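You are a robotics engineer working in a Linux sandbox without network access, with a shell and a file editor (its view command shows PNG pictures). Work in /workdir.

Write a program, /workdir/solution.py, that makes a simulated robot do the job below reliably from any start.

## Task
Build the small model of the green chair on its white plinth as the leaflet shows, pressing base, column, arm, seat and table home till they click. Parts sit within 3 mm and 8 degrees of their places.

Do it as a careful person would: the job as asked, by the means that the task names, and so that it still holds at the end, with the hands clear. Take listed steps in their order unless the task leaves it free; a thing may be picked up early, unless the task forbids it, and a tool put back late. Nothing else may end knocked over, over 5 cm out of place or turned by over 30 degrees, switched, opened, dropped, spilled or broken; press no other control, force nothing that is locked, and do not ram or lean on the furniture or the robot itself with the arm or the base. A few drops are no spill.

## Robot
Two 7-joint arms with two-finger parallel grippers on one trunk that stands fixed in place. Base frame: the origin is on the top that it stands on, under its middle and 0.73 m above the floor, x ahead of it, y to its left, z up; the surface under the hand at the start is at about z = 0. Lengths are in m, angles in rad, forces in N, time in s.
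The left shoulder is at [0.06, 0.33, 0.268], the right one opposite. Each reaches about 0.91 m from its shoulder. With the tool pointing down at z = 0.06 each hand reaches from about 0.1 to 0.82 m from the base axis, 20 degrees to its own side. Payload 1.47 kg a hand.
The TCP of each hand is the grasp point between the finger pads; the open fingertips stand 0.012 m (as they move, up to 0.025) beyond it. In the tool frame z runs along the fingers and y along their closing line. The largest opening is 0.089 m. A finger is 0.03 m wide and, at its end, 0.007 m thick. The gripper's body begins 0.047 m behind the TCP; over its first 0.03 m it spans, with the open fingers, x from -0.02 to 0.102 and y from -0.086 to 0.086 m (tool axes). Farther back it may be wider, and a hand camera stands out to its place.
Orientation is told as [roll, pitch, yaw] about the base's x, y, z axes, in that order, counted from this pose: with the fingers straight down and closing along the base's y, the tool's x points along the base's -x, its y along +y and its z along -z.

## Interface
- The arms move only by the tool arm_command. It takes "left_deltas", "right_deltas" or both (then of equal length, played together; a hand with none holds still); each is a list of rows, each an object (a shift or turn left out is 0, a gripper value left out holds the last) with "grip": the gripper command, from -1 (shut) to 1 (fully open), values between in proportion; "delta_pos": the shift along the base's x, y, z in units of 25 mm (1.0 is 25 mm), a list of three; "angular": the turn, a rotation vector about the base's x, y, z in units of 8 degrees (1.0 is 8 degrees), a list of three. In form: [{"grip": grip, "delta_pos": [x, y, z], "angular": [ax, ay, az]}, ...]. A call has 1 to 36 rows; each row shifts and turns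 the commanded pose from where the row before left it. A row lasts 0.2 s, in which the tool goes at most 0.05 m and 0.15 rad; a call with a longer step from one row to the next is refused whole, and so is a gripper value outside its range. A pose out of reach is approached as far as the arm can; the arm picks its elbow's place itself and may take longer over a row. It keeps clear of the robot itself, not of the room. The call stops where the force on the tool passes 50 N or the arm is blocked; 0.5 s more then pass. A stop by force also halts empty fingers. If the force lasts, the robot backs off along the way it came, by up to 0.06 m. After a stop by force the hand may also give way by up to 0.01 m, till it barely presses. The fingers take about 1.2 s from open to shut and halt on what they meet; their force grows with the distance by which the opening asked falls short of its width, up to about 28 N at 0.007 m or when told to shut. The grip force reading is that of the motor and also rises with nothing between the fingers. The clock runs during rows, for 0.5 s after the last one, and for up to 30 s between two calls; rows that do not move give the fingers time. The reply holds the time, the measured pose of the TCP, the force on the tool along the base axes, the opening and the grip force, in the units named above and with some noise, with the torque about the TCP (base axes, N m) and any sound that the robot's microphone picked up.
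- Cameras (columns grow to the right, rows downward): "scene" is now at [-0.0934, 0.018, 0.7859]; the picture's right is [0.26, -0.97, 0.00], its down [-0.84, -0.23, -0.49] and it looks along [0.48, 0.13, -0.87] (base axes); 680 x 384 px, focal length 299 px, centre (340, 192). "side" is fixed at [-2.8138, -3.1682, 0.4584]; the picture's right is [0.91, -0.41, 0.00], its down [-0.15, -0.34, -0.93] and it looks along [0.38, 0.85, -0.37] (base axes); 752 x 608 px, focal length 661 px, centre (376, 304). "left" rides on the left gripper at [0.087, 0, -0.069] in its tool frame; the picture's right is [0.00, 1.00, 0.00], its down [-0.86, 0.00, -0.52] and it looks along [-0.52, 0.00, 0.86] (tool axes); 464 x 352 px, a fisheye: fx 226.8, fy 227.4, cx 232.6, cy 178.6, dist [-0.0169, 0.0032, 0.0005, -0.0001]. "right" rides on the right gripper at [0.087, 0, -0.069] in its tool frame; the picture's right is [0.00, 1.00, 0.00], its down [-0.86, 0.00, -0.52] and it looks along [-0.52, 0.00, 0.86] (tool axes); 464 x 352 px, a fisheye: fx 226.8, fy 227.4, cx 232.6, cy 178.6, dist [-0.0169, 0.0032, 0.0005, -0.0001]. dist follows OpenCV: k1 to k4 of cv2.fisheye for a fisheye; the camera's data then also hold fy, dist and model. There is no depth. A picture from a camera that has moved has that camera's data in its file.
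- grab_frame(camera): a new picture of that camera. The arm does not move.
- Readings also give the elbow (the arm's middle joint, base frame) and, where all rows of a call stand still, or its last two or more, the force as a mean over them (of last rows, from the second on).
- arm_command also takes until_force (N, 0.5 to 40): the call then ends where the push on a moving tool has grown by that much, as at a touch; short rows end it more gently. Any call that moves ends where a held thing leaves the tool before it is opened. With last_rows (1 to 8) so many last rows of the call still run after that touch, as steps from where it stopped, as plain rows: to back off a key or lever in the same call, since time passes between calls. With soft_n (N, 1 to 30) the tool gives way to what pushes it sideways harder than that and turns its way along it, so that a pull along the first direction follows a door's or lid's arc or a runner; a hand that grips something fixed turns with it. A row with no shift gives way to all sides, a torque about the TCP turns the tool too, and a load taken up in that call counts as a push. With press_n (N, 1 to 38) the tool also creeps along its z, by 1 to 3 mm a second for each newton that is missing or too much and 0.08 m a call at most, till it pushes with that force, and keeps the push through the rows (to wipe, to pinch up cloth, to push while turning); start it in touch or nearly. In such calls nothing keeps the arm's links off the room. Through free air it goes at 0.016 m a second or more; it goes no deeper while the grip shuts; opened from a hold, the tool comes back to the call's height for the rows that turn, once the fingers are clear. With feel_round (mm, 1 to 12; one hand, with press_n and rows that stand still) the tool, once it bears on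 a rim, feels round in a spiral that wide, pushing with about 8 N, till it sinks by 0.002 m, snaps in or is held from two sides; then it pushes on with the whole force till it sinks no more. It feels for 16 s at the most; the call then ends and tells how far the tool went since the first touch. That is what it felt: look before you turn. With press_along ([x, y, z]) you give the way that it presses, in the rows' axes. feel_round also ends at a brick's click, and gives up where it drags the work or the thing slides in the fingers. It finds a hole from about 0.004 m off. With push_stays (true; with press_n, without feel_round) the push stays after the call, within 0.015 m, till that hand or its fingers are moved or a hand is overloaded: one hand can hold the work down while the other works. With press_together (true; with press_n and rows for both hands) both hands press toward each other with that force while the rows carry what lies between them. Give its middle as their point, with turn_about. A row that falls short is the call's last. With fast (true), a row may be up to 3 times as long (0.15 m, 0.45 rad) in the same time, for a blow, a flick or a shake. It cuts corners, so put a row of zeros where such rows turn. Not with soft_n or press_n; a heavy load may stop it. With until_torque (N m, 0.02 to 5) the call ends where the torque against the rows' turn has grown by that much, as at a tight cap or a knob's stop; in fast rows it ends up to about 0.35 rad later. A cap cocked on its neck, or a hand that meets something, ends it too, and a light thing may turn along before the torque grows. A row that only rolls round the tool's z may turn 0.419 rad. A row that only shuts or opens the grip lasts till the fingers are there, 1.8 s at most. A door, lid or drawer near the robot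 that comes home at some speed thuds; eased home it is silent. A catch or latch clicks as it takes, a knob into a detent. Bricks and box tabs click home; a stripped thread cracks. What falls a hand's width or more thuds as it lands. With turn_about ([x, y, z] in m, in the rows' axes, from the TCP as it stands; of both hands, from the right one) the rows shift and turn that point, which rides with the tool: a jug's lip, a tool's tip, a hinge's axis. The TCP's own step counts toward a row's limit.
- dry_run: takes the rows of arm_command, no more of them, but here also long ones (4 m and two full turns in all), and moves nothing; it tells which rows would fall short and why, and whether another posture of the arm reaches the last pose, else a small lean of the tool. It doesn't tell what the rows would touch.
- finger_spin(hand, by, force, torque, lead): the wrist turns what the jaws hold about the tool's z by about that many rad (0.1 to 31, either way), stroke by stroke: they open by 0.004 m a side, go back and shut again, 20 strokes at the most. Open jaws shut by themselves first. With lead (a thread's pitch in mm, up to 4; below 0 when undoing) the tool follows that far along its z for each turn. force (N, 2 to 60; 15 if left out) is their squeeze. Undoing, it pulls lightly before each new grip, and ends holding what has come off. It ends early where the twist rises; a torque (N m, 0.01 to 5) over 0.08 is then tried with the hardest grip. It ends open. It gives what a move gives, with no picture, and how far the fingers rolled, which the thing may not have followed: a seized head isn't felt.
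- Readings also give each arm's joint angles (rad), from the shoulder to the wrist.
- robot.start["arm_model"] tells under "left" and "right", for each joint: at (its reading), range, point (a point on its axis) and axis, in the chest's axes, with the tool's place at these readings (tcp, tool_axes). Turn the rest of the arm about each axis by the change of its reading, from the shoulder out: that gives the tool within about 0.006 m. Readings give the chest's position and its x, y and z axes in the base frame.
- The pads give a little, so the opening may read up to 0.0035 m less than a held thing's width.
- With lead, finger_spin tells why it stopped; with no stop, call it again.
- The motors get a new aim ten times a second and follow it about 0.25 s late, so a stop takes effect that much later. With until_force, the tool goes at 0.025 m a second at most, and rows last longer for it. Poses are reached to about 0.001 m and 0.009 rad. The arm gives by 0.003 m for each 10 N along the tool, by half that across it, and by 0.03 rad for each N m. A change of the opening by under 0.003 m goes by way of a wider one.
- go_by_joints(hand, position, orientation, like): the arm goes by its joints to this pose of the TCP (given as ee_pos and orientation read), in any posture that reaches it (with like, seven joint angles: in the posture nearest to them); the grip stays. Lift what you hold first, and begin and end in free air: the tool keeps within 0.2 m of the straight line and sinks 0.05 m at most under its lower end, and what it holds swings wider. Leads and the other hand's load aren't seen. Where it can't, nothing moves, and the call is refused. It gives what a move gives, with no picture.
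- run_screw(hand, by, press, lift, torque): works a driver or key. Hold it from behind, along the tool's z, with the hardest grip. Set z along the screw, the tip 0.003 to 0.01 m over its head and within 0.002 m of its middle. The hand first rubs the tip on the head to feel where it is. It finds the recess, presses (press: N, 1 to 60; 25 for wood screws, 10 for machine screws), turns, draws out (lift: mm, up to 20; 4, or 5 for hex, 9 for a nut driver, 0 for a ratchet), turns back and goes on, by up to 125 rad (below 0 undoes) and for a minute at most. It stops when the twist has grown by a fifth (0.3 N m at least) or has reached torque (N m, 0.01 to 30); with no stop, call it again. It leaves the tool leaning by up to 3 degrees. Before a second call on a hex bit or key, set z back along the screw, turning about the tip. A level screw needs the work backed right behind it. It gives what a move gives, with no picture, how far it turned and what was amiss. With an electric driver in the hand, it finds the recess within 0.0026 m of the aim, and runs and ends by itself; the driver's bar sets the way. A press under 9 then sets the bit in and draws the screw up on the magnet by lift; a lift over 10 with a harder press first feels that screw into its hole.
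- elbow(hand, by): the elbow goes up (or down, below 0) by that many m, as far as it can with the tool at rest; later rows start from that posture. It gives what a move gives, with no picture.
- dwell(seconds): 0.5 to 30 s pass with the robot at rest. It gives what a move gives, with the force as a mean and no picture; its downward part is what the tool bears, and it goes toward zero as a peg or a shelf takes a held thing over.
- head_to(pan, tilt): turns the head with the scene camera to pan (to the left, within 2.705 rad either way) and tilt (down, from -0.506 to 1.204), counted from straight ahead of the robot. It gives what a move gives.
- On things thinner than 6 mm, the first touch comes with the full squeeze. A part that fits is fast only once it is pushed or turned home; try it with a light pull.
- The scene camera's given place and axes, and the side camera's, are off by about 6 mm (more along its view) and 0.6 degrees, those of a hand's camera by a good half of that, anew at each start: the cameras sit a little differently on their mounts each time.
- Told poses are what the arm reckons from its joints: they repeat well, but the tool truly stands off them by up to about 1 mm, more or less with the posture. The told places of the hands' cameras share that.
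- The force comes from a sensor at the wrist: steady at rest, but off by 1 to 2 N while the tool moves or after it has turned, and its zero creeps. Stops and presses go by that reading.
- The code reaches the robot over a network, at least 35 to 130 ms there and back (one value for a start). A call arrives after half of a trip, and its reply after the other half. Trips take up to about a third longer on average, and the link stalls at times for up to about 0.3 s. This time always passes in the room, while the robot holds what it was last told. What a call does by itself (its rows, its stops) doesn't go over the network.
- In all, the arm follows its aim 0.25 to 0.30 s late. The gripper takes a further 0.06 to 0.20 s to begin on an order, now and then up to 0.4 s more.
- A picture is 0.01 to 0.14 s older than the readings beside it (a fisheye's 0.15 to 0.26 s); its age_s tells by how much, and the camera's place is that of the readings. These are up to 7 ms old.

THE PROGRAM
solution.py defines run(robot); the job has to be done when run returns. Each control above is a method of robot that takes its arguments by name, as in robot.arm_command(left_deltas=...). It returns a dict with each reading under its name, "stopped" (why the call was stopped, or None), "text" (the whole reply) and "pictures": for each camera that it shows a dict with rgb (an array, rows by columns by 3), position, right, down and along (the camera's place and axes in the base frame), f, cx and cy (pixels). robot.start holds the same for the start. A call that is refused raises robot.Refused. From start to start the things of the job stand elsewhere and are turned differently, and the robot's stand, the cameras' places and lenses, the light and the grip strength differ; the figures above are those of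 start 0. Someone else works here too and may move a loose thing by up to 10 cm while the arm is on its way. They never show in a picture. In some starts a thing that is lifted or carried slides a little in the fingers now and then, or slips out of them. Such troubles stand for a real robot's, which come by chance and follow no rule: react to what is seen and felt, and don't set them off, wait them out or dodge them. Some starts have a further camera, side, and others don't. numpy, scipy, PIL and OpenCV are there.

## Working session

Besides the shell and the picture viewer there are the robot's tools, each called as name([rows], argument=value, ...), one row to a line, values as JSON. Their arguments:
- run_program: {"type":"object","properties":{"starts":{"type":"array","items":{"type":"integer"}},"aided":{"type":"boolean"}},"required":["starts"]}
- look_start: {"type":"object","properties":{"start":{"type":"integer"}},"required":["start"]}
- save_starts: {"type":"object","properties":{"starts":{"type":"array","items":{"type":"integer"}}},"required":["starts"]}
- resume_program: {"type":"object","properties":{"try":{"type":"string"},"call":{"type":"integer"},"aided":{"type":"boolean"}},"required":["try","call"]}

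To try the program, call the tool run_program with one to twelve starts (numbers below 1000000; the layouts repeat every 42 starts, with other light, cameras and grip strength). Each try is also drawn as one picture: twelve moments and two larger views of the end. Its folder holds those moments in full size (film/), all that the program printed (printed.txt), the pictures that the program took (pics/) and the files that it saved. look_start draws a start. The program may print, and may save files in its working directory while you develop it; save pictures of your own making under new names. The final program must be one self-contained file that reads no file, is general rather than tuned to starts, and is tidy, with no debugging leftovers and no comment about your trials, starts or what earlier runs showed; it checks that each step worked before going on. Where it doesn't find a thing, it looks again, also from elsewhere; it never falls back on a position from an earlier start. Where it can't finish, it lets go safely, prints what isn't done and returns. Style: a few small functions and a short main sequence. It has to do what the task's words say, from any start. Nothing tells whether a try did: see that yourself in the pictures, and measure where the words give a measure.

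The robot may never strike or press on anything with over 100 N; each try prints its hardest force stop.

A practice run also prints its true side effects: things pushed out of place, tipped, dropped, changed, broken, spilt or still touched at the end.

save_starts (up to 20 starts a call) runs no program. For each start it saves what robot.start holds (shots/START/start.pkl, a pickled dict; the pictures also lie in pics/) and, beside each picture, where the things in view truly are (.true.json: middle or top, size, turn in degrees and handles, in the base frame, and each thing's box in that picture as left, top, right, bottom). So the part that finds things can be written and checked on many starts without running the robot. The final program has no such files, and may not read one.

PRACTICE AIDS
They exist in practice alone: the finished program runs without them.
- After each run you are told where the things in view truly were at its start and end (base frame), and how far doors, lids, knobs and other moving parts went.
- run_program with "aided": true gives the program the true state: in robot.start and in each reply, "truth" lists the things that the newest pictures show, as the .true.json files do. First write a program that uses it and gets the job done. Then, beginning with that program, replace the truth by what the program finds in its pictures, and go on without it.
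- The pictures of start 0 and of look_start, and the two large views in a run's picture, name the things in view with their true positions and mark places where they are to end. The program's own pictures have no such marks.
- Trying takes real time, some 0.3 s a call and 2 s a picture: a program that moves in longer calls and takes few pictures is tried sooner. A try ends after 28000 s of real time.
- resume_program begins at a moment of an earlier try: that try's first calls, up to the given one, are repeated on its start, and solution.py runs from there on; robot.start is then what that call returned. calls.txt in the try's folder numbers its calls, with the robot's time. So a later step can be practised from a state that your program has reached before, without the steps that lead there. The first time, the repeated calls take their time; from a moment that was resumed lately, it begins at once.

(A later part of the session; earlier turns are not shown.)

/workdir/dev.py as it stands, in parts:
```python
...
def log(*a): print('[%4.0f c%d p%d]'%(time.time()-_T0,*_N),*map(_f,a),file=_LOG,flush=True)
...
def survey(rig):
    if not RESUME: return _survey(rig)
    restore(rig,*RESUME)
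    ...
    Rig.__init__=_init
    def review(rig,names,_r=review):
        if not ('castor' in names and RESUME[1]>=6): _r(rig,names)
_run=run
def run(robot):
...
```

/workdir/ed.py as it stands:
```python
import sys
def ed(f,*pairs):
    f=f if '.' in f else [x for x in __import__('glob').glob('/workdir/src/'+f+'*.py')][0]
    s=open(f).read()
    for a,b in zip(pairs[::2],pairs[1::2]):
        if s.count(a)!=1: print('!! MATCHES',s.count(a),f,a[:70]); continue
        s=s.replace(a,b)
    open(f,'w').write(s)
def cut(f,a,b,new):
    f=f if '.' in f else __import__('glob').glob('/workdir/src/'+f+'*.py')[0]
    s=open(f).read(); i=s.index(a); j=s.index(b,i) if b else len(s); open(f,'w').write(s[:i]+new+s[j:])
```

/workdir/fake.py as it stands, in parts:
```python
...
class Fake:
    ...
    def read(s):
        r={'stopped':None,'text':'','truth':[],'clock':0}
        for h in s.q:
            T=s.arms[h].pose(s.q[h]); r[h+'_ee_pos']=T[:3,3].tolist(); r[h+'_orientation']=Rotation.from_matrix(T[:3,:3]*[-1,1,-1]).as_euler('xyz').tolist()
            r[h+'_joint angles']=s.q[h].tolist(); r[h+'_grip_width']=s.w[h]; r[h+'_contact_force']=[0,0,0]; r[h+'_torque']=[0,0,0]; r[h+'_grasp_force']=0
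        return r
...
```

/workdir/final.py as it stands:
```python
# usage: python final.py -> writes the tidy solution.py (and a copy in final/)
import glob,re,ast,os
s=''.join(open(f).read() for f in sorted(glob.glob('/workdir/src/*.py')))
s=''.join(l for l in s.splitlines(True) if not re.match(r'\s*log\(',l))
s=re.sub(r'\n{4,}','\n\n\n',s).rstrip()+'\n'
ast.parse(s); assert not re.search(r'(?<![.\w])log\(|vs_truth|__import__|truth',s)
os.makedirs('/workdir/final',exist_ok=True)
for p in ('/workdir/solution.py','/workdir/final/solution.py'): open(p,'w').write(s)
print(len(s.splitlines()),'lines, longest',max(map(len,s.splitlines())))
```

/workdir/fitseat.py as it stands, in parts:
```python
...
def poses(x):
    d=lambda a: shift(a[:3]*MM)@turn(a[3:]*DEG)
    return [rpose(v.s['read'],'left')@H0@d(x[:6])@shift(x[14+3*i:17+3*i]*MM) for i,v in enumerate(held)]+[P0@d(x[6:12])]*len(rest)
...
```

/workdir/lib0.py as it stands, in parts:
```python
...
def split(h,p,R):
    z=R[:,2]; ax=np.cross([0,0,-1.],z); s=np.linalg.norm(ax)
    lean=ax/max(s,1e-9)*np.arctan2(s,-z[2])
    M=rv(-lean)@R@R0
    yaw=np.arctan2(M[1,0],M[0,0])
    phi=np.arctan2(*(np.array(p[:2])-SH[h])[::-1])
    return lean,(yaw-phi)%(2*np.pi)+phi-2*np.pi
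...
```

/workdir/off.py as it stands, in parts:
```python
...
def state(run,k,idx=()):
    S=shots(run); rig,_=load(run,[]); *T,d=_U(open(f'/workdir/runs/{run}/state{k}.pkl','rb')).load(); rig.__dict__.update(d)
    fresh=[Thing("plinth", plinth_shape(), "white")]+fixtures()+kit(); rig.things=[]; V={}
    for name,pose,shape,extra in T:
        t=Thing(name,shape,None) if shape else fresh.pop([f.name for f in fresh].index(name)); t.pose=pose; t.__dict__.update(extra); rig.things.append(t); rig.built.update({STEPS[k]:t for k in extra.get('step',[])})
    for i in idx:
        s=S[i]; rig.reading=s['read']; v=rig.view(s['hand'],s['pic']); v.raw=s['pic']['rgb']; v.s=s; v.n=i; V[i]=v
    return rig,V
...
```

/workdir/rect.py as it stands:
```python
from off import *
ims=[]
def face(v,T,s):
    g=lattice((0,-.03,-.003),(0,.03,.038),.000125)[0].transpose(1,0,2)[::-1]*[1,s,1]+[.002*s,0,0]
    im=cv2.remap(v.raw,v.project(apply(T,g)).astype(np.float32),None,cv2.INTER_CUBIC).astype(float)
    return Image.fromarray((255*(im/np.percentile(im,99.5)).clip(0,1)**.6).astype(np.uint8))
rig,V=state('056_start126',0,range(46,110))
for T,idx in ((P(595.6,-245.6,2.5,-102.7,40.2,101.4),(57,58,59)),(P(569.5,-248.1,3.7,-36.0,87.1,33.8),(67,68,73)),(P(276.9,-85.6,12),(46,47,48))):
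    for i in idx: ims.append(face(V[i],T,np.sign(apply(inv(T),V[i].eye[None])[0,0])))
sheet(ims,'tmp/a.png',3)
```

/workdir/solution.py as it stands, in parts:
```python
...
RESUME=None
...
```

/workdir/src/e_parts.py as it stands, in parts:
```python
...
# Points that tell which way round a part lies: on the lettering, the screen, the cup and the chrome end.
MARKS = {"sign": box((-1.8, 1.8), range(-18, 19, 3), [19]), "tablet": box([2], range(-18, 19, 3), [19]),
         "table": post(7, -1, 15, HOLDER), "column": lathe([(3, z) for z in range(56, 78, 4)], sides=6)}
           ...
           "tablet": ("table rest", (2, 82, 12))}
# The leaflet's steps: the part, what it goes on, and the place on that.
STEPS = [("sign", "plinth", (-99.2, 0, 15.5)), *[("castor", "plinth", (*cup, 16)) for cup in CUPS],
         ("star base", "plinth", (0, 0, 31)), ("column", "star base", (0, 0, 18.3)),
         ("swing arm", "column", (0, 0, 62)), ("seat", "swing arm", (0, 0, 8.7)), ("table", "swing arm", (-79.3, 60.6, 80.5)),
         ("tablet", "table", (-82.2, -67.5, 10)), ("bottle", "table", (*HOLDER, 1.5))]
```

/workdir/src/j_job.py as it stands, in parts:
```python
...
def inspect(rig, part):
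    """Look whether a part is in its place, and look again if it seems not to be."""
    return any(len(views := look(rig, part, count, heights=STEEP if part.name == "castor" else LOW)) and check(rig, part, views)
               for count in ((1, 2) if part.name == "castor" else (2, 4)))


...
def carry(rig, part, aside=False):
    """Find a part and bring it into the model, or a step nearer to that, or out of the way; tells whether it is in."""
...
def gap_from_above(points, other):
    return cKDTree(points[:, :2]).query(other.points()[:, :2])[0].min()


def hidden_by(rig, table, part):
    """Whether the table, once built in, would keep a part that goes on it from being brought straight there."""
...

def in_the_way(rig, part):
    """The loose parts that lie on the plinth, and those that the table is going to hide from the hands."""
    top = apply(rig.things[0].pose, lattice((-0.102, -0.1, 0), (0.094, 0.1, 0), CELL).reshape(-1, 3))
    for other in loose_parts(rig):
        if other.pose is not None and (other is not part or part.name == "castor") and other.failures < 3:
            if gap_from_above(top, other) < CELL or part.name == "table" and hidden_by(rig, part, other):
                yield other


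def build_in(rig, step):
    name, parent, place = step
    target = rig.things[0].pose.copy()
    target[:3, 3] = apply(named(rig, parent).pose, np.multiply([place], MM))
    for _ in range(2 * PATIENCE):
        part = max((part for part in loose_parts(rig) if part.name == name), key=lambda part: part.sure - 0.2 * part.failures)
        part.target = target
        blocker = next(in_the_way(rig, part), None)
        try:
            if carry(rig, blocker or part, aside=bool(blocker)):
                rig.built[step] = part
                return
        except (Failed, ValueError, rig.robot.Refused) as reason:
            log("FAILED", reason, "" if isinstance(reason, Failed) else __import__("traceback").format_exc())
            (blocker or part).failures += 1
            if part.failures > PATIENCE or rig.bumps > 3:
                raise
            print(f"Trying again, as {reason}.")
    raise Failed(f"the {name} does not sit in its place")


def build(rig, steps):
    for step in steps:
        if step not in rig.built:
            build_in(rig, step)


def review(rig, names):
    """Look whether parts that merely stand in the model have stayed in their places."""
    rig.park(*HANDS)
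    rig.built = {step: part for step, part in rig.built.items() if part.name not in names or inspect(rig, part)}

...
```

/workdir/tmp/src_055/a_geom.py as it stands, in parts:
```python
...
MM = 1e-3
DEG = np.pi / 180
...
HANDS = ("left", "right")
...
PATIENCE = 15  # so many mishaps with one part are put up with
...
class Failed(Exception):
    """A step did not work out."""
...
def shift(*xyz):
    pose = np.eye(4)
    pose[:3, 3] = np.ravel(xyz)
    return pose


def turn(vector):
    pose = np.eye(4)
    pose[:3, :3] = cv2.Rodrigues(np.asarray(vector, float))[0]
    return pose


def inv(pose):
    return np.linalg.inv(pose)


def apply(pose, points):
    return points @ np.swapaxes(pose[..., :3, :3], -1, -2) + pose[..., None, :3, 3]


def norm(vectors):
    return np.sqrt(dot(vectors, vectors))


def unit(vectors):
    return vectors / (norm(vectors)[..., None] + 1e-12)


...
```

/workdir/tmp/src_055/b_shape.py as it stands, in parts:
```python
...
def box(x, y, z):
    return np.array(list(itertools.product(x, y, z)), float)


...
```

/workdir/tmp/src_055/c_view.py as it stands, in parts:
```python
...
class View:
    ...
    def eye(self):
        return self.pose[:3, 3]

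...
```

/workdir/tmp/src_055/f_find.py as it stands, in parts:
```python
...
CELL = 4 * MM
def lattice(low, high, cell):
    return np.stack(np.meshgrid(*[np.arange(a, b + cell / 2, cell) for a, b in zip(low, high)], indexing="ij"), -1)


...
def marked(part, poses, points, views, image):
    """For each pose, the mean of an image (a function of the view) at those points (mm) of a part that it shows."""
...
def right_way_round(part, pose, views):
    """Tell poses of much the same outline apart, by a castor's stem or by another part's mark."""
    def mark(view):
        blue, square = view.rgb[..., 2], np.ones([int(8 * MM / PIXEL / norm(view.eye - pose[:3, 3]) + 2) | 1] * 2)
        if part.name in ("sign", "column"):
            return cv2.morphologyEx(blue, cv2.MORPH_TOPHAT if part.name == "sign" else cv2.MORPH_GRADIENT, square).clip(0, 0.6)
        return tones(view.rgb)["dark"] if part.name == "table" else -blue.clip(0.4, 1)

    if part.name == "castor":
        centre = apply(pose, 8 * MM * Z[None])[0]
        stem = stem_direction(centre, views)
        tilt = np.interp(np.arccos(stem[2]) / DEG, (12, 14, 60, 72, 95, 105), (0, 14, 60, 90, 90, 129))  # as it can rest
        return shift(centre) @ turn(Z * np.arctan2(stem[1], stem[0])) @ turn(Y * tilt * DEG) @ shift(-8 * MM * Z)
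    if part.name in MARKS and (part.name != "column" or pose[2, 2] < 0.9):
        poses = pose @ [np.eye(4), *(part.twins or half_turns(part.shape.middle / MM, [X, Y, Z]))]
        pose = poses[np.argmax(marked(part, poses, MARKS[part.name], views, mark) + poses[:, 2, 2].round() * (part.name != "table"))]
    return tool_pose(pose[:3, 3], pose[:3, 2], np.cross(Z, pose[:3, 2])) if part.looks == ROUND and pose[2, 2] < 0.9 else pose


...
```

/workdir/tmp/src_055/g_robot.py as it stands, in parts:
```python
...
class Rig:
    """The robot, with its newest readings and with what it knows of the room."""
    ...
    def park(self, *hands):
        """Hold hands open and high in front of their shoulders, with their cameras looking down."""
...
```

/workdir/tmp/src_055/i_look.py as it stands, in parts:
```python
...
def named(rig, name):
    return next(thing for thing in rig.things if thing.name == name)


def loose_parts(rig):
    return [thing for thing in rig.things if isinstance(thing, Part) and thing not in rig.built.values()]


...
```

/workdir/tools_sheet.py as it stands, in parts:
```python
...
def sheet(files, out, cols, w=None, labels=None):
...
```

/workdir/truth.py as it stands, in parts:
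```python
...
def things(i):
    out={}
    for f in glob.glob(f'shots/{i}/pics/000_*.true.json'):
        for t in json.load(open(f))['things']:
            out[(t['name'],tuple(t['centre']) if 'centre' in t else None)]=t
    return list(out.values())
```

View /workdir/tmp/a.png

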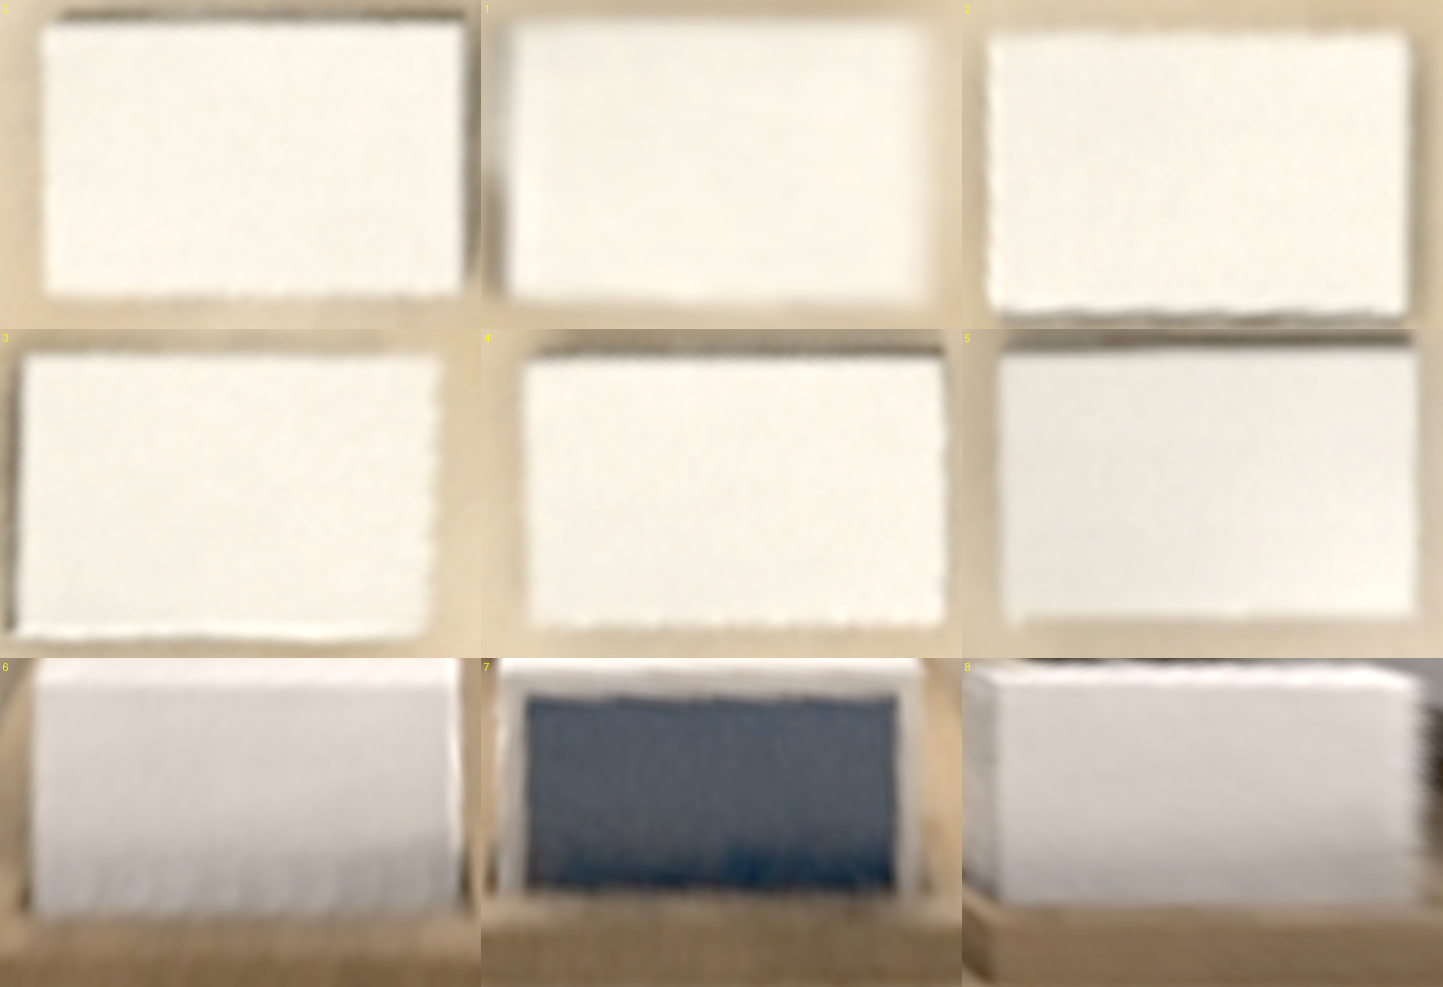

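```bash
cd /workdir && cat > rect2.py <<'EOF'
exec(open('rect.py').read().split('rig,V=')[0])
for run,idx in (('056_start126',range(106,110)),('056_start152',[*range(82,94),*range(107,110)]),('056_start156',range(60,86))):
    rig,V=state(run,0,idx); n=0
    for i,v in V.items():
        t=[t for t in v.s['truth'] or [] if t['name'].endswith('tablet')]
        if not t or 20<t[0].get('tilt',0)<160: continue
        t=t[0]; yaw=[t[k] for k in t if 'yaw' in k or 'turn' in k][0]
        T=shift(t['centre'])@turn(Z*(yaw+(90 if t.get('tilt',0)<90 else -90))*DEG)@shift(-Z*.0175); e=unit(apply(inv(T),v.eye[None])[0])
        if e[0]>.5 and n<3: ims.append(face(v,T,1)); n+=1; print(run,i,t.get('tilt'),e)
sheet(ims,'tmp/a.png',3)
EOF
OMP_NUM_THREADS=1 timeout 200 python rect2.py
```

```text
056_start152 92 180 [ 0.81 -0.31  0.5 ]
056_start152 93 180 [0.69 0.64 0.34]
056_start152 108 179 [ 0.94 -0.07  0.33]
056_start156 84 0 [ 0.73 -0.47  0.49]
056_start156 85 0 [0.87 0.35 0.36]
```

View /workdir/tmp/a.png

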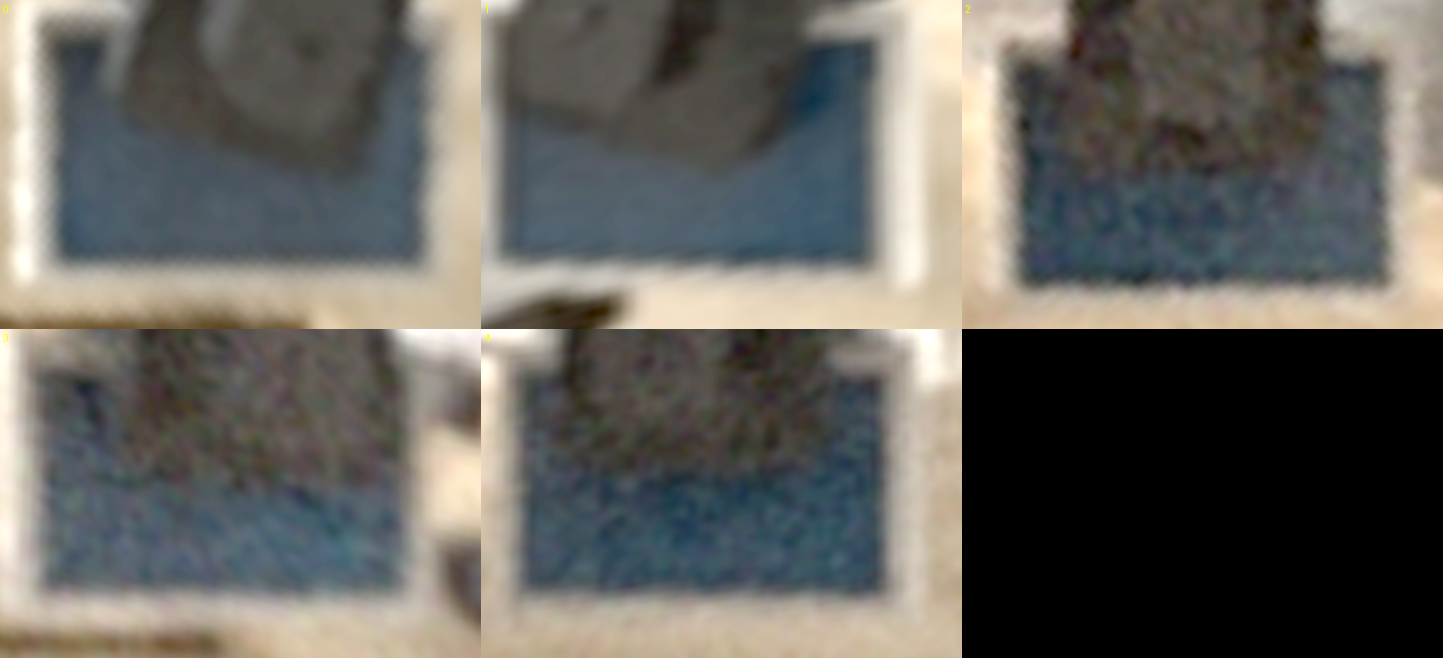

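```bash
cd /workdir && cat > e.py <<'EOF'
from ed import *
ed('e','"tablet": box([2], range(-18, 19, 3), [19])','"tablet": box([2], range(-18, 19, 3), [17.5])')
ed('f','''        pose = poses[np.argmax(marked(part, poses, MARKS[part.name], views, mark) + poses[:, 2, 2].round() * (part.name != "table"))]
''','''        upright = poses[:, 2, 2].round() * (part.name != "table")
        as_before = 0 if part.pose is None else poses[:, :3, 1] @ part.pose[:3, 1]
        pose = poses[np.argmax(upright + marked(part, poses, MARKS[part.name], views, mark) + 1e-4 * as_before)]
''')
ed('e','''# The leaflet's steps:''','''# Parts that merely stand in the model, by the part after which they cannot be set right any more.
COVERED = {"star base": ("sign", "castor"), "table": ("sign",)}
# The leaflet's steps:''')
cut('j','def in_the_way',None,'''def in_the_way(rig, part):
    """The loose parts that lie on the plinth, and those that the table is going to hide from the hands."""
    top = apply(rig.things[0].pose, lattice((-0.102, -0.1, 0), (0.094, 0.1, 0), CELL).reshape(-1, 3))
    for other in loose_parts(rig):
        if other.pose is not None and (other is not part or part.name in ("castor", *COVERED)) and other.failures < 3:
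            if gap_from_above(top, other) < CELL or part.name == "table" and other is not part and hidden_by(rig, part, other):
                yield other


def review(rig, names):
    """Look whether parts that merely stand in the model have stayed in their places. Those that have not are loose again."""
    rig.park(*HANDS)
    count = len(rig.built)
    rig.built = {step: part for step, part in rig.built.items() if part.name not in names or inspect(rig, part)}
    return len(rig.built) == count


def build_in(rig, step):
    """Do one of the leaflet's steps, unless an earlier one turns out to have come undone."""
    name, parent, place = step
    target = rig.things[0].pose.copy()
    target[:3, 3] = apply(named(rig, parent).pose, np.multiply([place], MM))
    for _ in range(2 * PATIENCE):
        part = max((part for part in loose_parts(rig) if part.name == name), key=lambda part: part.sure - 0.2 * part.failures)
        part.target = target
        blocker = next(in_the_way(rig, part), None)
        try:
            if name in COVERED and not blocker and not review(rig, COVERED[name]):
                return
            if carry(rig, blocker or part, aside=bool(blocker)):
                rig.built[step] = part
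                return
        except (Failed, ValueError, rig.robot.Refused) as reason:
            log("FAILED", reason, "" if isinstance(reason, Failed) else __import__("traceback").format_exc())
            (blocker or part).failures += 1
            if part.failures > PATIENCE or rig.bumps > 3:
                raise
            print(f"Trying again, as {reason}.")
    raise Failed(f"the {name} does not sit in its place")


def build(rig):
    for _ in range(2 * len(STEPS)):
        build_in(rig, next(step for step in STEPS if step not in rig.built))
        if len(rig.built) == len(STEPS) and review(rig, ("sign", "tablet", "bottle")):
            return
    raise Failed("parts keep coming loose")


def run(robot):
    rig = Rig(robot)
    try:
        survey(rig)
        build(rig)
        print("The model is built.")
    except Exception as reason:
        log("STOPPED", "" if isinstance(reason, Failed) else __import__("traceback").format_exc())
        print(f"Stopped, as {reason}. Not built in:", ", ".join(step[0] for step in STEPS if step not in rig.built))
    with contextlib.suppress(Failed):
        rig.park(*HANDS)
''')
ed('/workdir/dev.py','''    def review(rig,names,_r=review):
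        if not ('castor' in names and RESUME[1]>=6): _r(rig,names)
''','')
EOF
python e.py; cat > ss.py <<'EOF'
import re,glob,numpy as np,collections
D=collections.defaultdict(list)
for r in sorted(glob.glob('runs/04[789]_*')+glob.glob('runs/05[034]_*')):
    L=open(r+'/log.txt').read()
    for s,n,v,a in re.findall(r'check ([\d.]+) .*\n.*sits\? ([a-z ]+) (\[.*\]) ([\d.]+)',L): D[n].append((round(float(np.linalg.norm(eval(v))),1),float(s),round(float(a)),r[5:].replace('_start','/'),v))
for n in('sign','tablet','bottle'):
    print(n,len(D[n]),np.percentile([d[0] for d in D[n]],[50,90]),sorted(D[n])[-5:],'LOW',sorted(d[1] for d in D[n])[:6])
EOF
python ss.py
```

```text
sign 98 [1.2 1.9] [(2.4, 0.7523, 0, '053/29', '[0.214, 2.375, 0.282]'), (2.4, 0.8593, 0, '050/29', '[-1.76, 0.69, -1.435]'), (2.5, 0.8104, 0, '049/27', '[-1.814, -1.116, -1.291]'), (2.9, 0.8716, 1, '047/2', '[2.104, -1.412, -1.427]'), (6.2, 0.8457, 1, '054/52', '[-0.223, -4.395, -4.343]')] LOW [0.5995, 0.6056, 0.6216, 0.6454, 0.6483, 0.6509]
tablet 62 [1.55 2.49] [(2.6, 0.5177, 0, '049/31', '[1.174, 1.809, -1.425]'), (2.6, 0.5837, 0, '050/28', '[1.034, 2.386, -0.406]'), (2.9, 0.5062, 1, '049/27', '[-0.113, -2.579, -1.241]'), (3.8, 0.482, 1, '047/1', '[-3.201, 0.345, -1.942]'), (3.9, 0.4783, 0, '054/49', '[-2.765, -1.09, -2.542]')] LOW [0.3897, 0.4184, 0.4223, 0.439, 0.449, 0.4645]
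bottle 62 [0.9  1.89] [(2.1, 0.8122, 1, '047/2', '[-0.991, -1.017, 1.59]'), (2.2, 0.6133, 0, '049/24', '[-0.189, -2.176, 0.411]'), (2.2, 0.7425, 1, '053/29', '[-1.741, 0.291, 1.383]'), (2.5, 0.7493, 1, '048/5', '[0.644, -2.288, -0.614]'), (2.5, 0.8553, 1, '047/2', '[-0.72, -1.727, 1.729]')] LOW [0.0, 0.0, 0.0, 0.0, 0.5955, 0.6133]
```

```bash
cd /workdir && python final.py && wc -l solution.py && python -c "import ast;ast.parse(open('solution.py').read())" && grep -n "log(" solution.py | head; cat src/j_job.py
```

```text
1872 lines, longest 136
1872 solution.py
254:    light = np.log(rgb + 0.06)
1103:    tip, body = (np.log(0.06 + np.array([sample(view.rgb[..., 2], view.project(apply(pose, lathe([ring]) * MM) + offsets))


# ---------------------------------------------------------------- taking and placing

def approach(rig, hand, pose, start):
    """Go the last stretch to a pose, slowly at its end; tells whether the hand met something."""
    near = pose + (start - pose) * min(1, 0.012 / norm((start - pose)[:3, 3]))
    return rig.slide(hand, near, 0.005, until_force=5) or rig.slide(hand, pose, 0.0015, until_force=4)


def release(rig, hand, station):
    rig.loads.pop(hand, None)
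    rig.grip(hand, max(station.opening, rig.opening(hand) + SPARE / 2), rest=8)
    rig.slide(hand, behind(rig.aim[hand]), until_force=10)


def take(rig, part, move):
    hand, grasp, tool = move.hand, move.grasp, move.take.tool
    rig.park(*HANDS)
    rig.grip(hand, move.take.opening)
    if not rig.travel(hand, [behind(tool)], move.take.joints):
        raise Failed(f"there is no way to the {part.name}")
    views, others = [rig.picture(hand)], rig.others(part)
    still_there = agreement(part, fit(part, part.pose, views, others, (4, 2), (MM, 1e-6)), views, others)
    log("pregrasp", still_there, vs_truth(rig, part))
    if still_there < 0.3 and in_sight(part, views[0].eye, others) > 0.6:
        raise Failed(f"the {part.name} has moved")
    if approach(rig, hand, tool, behind(tool)) and distance(rig.pose(hand), tool) > 3 * MM:
        log("met at", inv(tool) @ rig.pose(hand))
        rig.slide(hand, behind(tool))
        raise Failed(f"something is in the way to the {part.name}")
    if grasp.propped:
        rig.nudge(hand, -Z * 0.005, 0.5 * MM, until_force=1.5)
    width = rig.grip(hand, 0)
    log("width", width, grasp.width)
    if not max(grasp.width - 10 * MM, 1.5 * MM) < width < grasp.width + 1.5 * MM:
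        if part.name == "column":  # caught by its corners: roll it a little
            rig.grip(hand, move.take.opening)
            rig.slide(hand, rig.aim[hand] @ shift(Y * 0.007), 0.002, until_force=2)
        release(rig, hand, move.take)
        raise Failed(f"the fingers did not close on the {part.name} as they should")
    rig.loads[hand], part.pose = (part, grasp.pose @ inv(tool) @ rig.aim[hand]), tool @ inv(grasp.pose)
    planes = np.r_[rig.walls - (0, 0, 0, 0.005), [(0, 0, 1, 0)]]
    if rig.nudge(hand, Z * LIFT + part.overlaps(planes) @ planes[:, :3], until_force=12):
        release(rig, hand, move.take)
        raise Failed(f"the {part.name} does not come free")


def measure_grasp(rig, hand, further):
    """See how the part lies in the fingers, with the hand's own camera and in some further views from the other."""
    views = look(rig, rig.loads[hand][0], further, taken=[rig.picture(hand)])
    part, grasp = rig.loads[hand]
    tool, others = rig.aim[hand], rig.others(part)
    doubt, best = (0.003, 0.5 * MM, 0.0015, 0.02, 0.1, 0.01), -1
    for shake in [0] + [2] * 19:
        pose = fit(part, tool @ inv(grasp), views, others, (12, 8, 5, 3, 2, 2), doubt, tool[:3, :3], shake)
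        if (sure := agreement(part, pose, views, others)) > best + 0.1:
            part.pose, best = pose, sure
        if best > SURE:
            break
    log("in hand", agreement(part, tool @ inv(grasp), views, others), agreement(part, part.pose, views, others), grasp @ inv(tool) @ part.pose)
    log("   vs truth", vs_truth(rig, part))
    rig.loads[hand] = part, inv(part.pose) @ tool
    return rig.loads[hand][1]


def press(rig, hand, force, **feel):
    rig.call("arm_command", **{hand + "_deltas": [{}] * 8}, press_n=force, press_along=[0, 0, -1], **feel)
    rig.aim[hand] = rig.pose(hand)


def press_home(rig, hand, part, tool, drop):
    """Feel for a part's hole while it stands high, set it straight and press, harder each time; tells whether it is home."""
    def height():
        return (rig.pose(hand) - tool)[2, 3] - max(drop, 0)

    for force in (3, 5, 8) if part.clicks else (4,):
        if height() > 2.5 * MM and not rig.clicks:
            press(rig, hand, force - 2, feel_round=4)
            log("felt", force - 2, (rig.pose(hand) - tool)[:3, 3] / MM, rotvec(rig.pose(hand) @ inv(tool)) / DEG, rig.force(hand), rig.reading["stopped"])
        if part.clicks and rig.clicks < 1:
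            rig.slide(hand, shift((part.pose - part.target)[:3, 3]) @ tool)
            log("straight", (rig.pose(hand) - tool)[:3, 3] / MM, rotvec(rig.pose(hand) @ inv(tool)) / DEG, rig.force(hand))
            press(rig, hand, force)
            log("pressed", force, (rig.pose(hand) - tool)[:3, 3] / MM, rotvec(rig.pose(hand) @ inv(tool)) / DEG, rig.force(hand), rig.reading["stopped"])
    return rig.clicks > 0 if part.clicks else height() < 3.7 * MM


def tap_in(rig, hand, part, tool, drop):
    """Find a part's hole by light touches in a spiral, as the table bears no pressing; tells whether it is in."""
    for k in range(1, 18):
        height = (rig.pose(hand) - tool)[2, 3]
        if height - max(drop, 0) < part.depth / 3.6:
            return True
        spot = shift(turn(Z * 2.4 * k)[:3, 0] * 0.6 * MM * np.sqrt(k)) @ tool
        rig.slide(hand, above(spot, height + 0.004))
        rig.slide(hand, spot, 0.7 * MM, until_force=2)
        log("felt", k, (rig.pose(hand) - tool)[:3, 3] / MM, rig.force(hand))
    return False


def leave(rig, part, move, final):
    hand, station, depth = move.hand, move.leave, part.depth * final
    views = 2 * (final or part.name in CARDS)
    settle = tap_in if part.name in ("tablet", "bottle") else press_home
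    if not rig.travel(hand, [above(station.tool)], station.joints):
        raise Failed(f"there is no way to carry the {part.name}")
    for _ in range(3):
        tool, rig.clicks = station.part @ measure_grasp(rig, hand, views), 0
        if not rig.slide(hand, above(tool, max(depth, station.drop) + 0.004), 0.005, until_force=5):
            rig.slide(hand, above(tool, -1.5 * MM), MM, until_force=3)
        log("lowered", (rig.pose(hand) - tool)[:3, 3] / MM, rig.force(hand))
        if not final or settle(rig, hand, part, tool, station.drop):
            return release(rig, hand, station)
        rig.nudge(hand, Z * (above(tool) - rig.aim[hand])[2, 3])
    raise Failed(f"the {part.name} does not go into its place")


def put_back(rig, move):
    """Lower what the hand still holds where it came from, or else straight down, and let it go."""
    if move.hand in rig.loads:
        rig.park(OTHER[move.hand])
        rig.travel(move.hand, [above(move.take.tool)], move.take.joints)
        rig.nudge(move.hand, -Z * rig.loads[move.hand][0].points()[:, 2].min(), 0.003, until_force=3)
        release(rig, move.hand, move.take)


def sits(part):
    """Whether a part is within 3 mm and 8 degrees of its place."""
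    angle = norm(rotvec(inv(part.pose) @ turns(part.target, part.looks if part.looks < ROUND else 180))).min()
    log("sits?", part.name, (part.pose - part.target)[:3, 3] / MM, angle / DEG)
    return norm((part.pose - part.target)[:3, 3]) < 3 * MM and angle < 8 * DEG


def check(rig, part, views):
    """Whether views show a part in its place."""
    if part.name == "castor":
        return stem_stands(part.target, views)
    others, features = rig.others(part), [part] + [SCREEN] * (part.name == "tablet")
    fits = {feature: fit(feature, part.pose, views, others, doubt=(0.004, 0.02)) for feature in features}
    part.sure, part.pose = max(((agreement(*row, views, others), row[1]) for row in fits.items()), key=lambda row: row[0])
    log("check", part.sure, vs_truth(rig, part))
    return sits(part) and part.sure > 0.3


def inspect(rig, part):
    """Look whether a part is in its place, and look again if it seems not to be."""
    return any(len(views := look(rig, part, count, heights=STEEP if part.name == "castor" else LOW)) and check(rig, part, views)
               for count in ((1, 2) if part.name == "castor" else (2, 4)))


# ---------------------------------------------------------------- the job

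def carry(rig, part, aside=False):
    """Find a part and bring it into the model, or a step nearer to that, or out of the way; tells whether it is in."""
    rig.park(*HANDS)
    locate(rig, part)
    rig.leeway = part.overlaps(rig.walls).clip(0, 6 * MM)
    hardness = effort(rig, part, part.pose)
    move, final = plan(rig, part, aside) if hardness < np.inf else (None, False)
    if move is None:
        return make_room(rig, part, min(hardness - 2, 9))
    log("move", part.name, final, move.cost, move.hand, "take", move.take.cost, lean(move.take.tool), "leave", move.leave.cost, lean(move.leave.tool), move.leave.drop, move.grasp.pose, move.leave.part)
    try:
        take(rig, part, move)
        leave(rig, part, move, final)
        part.pose = move.leave.part
    except Failed:
        part.misses.append(move.take.tool)
        raise
    finally:
        put_back(rig, move)
        if aside:
            locate(rig, part)
    if final and not inspect(rig, part):
        if not part.clicks:
            raise Failed(f"the {part.name} does not stay in its place")
        print(f"The {part.name} has clicked, but it is not seen in its place.")
    return final


def make_room(rig, part, easy):
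    """Make a part easy to take: set aside the neighbour that is in the way, or else slide the part."""
    near = [other for other in rig.others(part) if other in loose_parts(rig) and gap_from_above(part.points(), other) < 0.1]
    for other in sorted(near, key=lambda other: gap_from_above(part.points(), other)):
        if effort(rig, part, part.pose, other) < easy and effort(rig, other, other.pose) < np.inf:
            return carry(rig, other, aside=True)
    for hand, tool, joints, motion in itertools.islice(drags(rig, part, easy), 5):
        rig.park(*HANDS)
        rig.grip(hand, 0)
        if rig.travel(hand, [above(tool)], joints):
            rig.slide(hand, above(tool, -0.004), 0.002, until_force=2)
            rig.slide(hand, motion @ rig.aim[hand], 0.002, press_n=3, press_along=[0, 0, -1])
            rig.nudge(hand, Z * LIFT)
            part.pose = motion @ part.pose
            log("dragged", hand, tool, motion @ tool)
            rig.park(hand)
            return locate(rig, part)
    raise Failed(f"no hand can grasp the {part.name}")


def gap_from_above(points, other):
    return cKDTree(points[:, :2]).query(other.points()[:, :2])[0].min()


def hidden_by(rig, table, part):
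    """Whether the table, once built in, would keep a part that goes on it from being brought straight there."""
    later = copy.copy(rig)
    later.things = rig.others(table) + [Thing("table", table.shape, None, table.target)]
    part.target = next(table.target @ shift(np.multiply(place, MM)) for name, _, place in STEPS if name == part.name)
    near = gap_from_above(later.things[-1].points(), part) < 0.09 and rig.model.distance(part.points()).min() < 0
    return near and not plan(later, part, stopovers=False)[1]


def in_the_way(rig, part):
    """The loose parts that lie on the plinth, and those that the table is going to hide from the hands."""
    top = apply(rig.things[0].pose, lattice((-0.102, -0.1, 0), (0.094, 0.1, 0), CELL).reshape(-1, 3))
    for other in loose_parts(rig):
        if other.pose is not None and (other is not part or part.name in ("castor", *COVERED)) and other.failures < 3:
            if gap_from_above(top, other) < CELL or part.name == "table" and other is not part and hidden_by(rig, part, other):
                yield other


def review(rig, names):
    """Look whether parts that merely stand in the model have stayed in their places. Those that have not are loose again."""
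    rig.park(*HANDS)
    count = len(rig.built)
    rig.built = {step: part for step, part in rig.built.items() if part.name not in names or inspect(rig, part)}
    return len(rig.built) == count


def build_in(rig, step):
    """Do one of the leaflet's steps, unless an earlier one turns out to have come undone."""
    name, parent, place = step
    target = rig.things[0].pose.copy()
    target[:3, 3] = apply(named(rig, parent).pose, np.multiply([place], MM))
    for _ in range(2 * PATIENCE):
        part = max((part for part in loose_parts(rig) if part.name == name), key=lambda part: part.sure - 0.2 * part.failures)
        part.target = target
        blocker = next(in_the_way(rig, part), None)
        try:
            if name in COVERED and not blocker and not review(rig, COVERED[name]):
                return
            if carry(rig, blocker or part, aside=bool(blocker)):
                rig.built[step] = part
                return
        except (Failed, ValueError, rig.robot.Refused) as reason:
            log("FAILED", reason, "" if isinstance(reason, Failed) else __import__("traceback").format_exc())
            (blocker or part).failures += 1
            if part.failures > PATIENCE or rig.bumps > 3:
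                raise
            print(f"Trying again, as {reason}.")
    raise Failed(f"the {name} does not sit in its place")


def build(rig):
    for _ in range(2 * len(STEPS)):
        build_in(rig, next(step for step in STEPS if step not in rig.built))
        if len(rig.built) == len(STEPS) and review(rig, ("sign", "tablet", "bottle")):
            return
    raise Failed("parts keep coming loose")


def run(robot):
    rig = Rig(robot)
    try:
        survey(rig)
        build(rig)
        print("The model is built.")
    except Exception as reason:
        log("STOPPED", "" if isinstance(reason, Failed) else __import__("traceback").format_exc())
        print(f"Stopped, as {reason}. Not built in:", ", ".join(step[0] for step in STEPS if step not in rig.built))
    with contextlib.suppress(Failed):
        rig.park(*HANDS)
```

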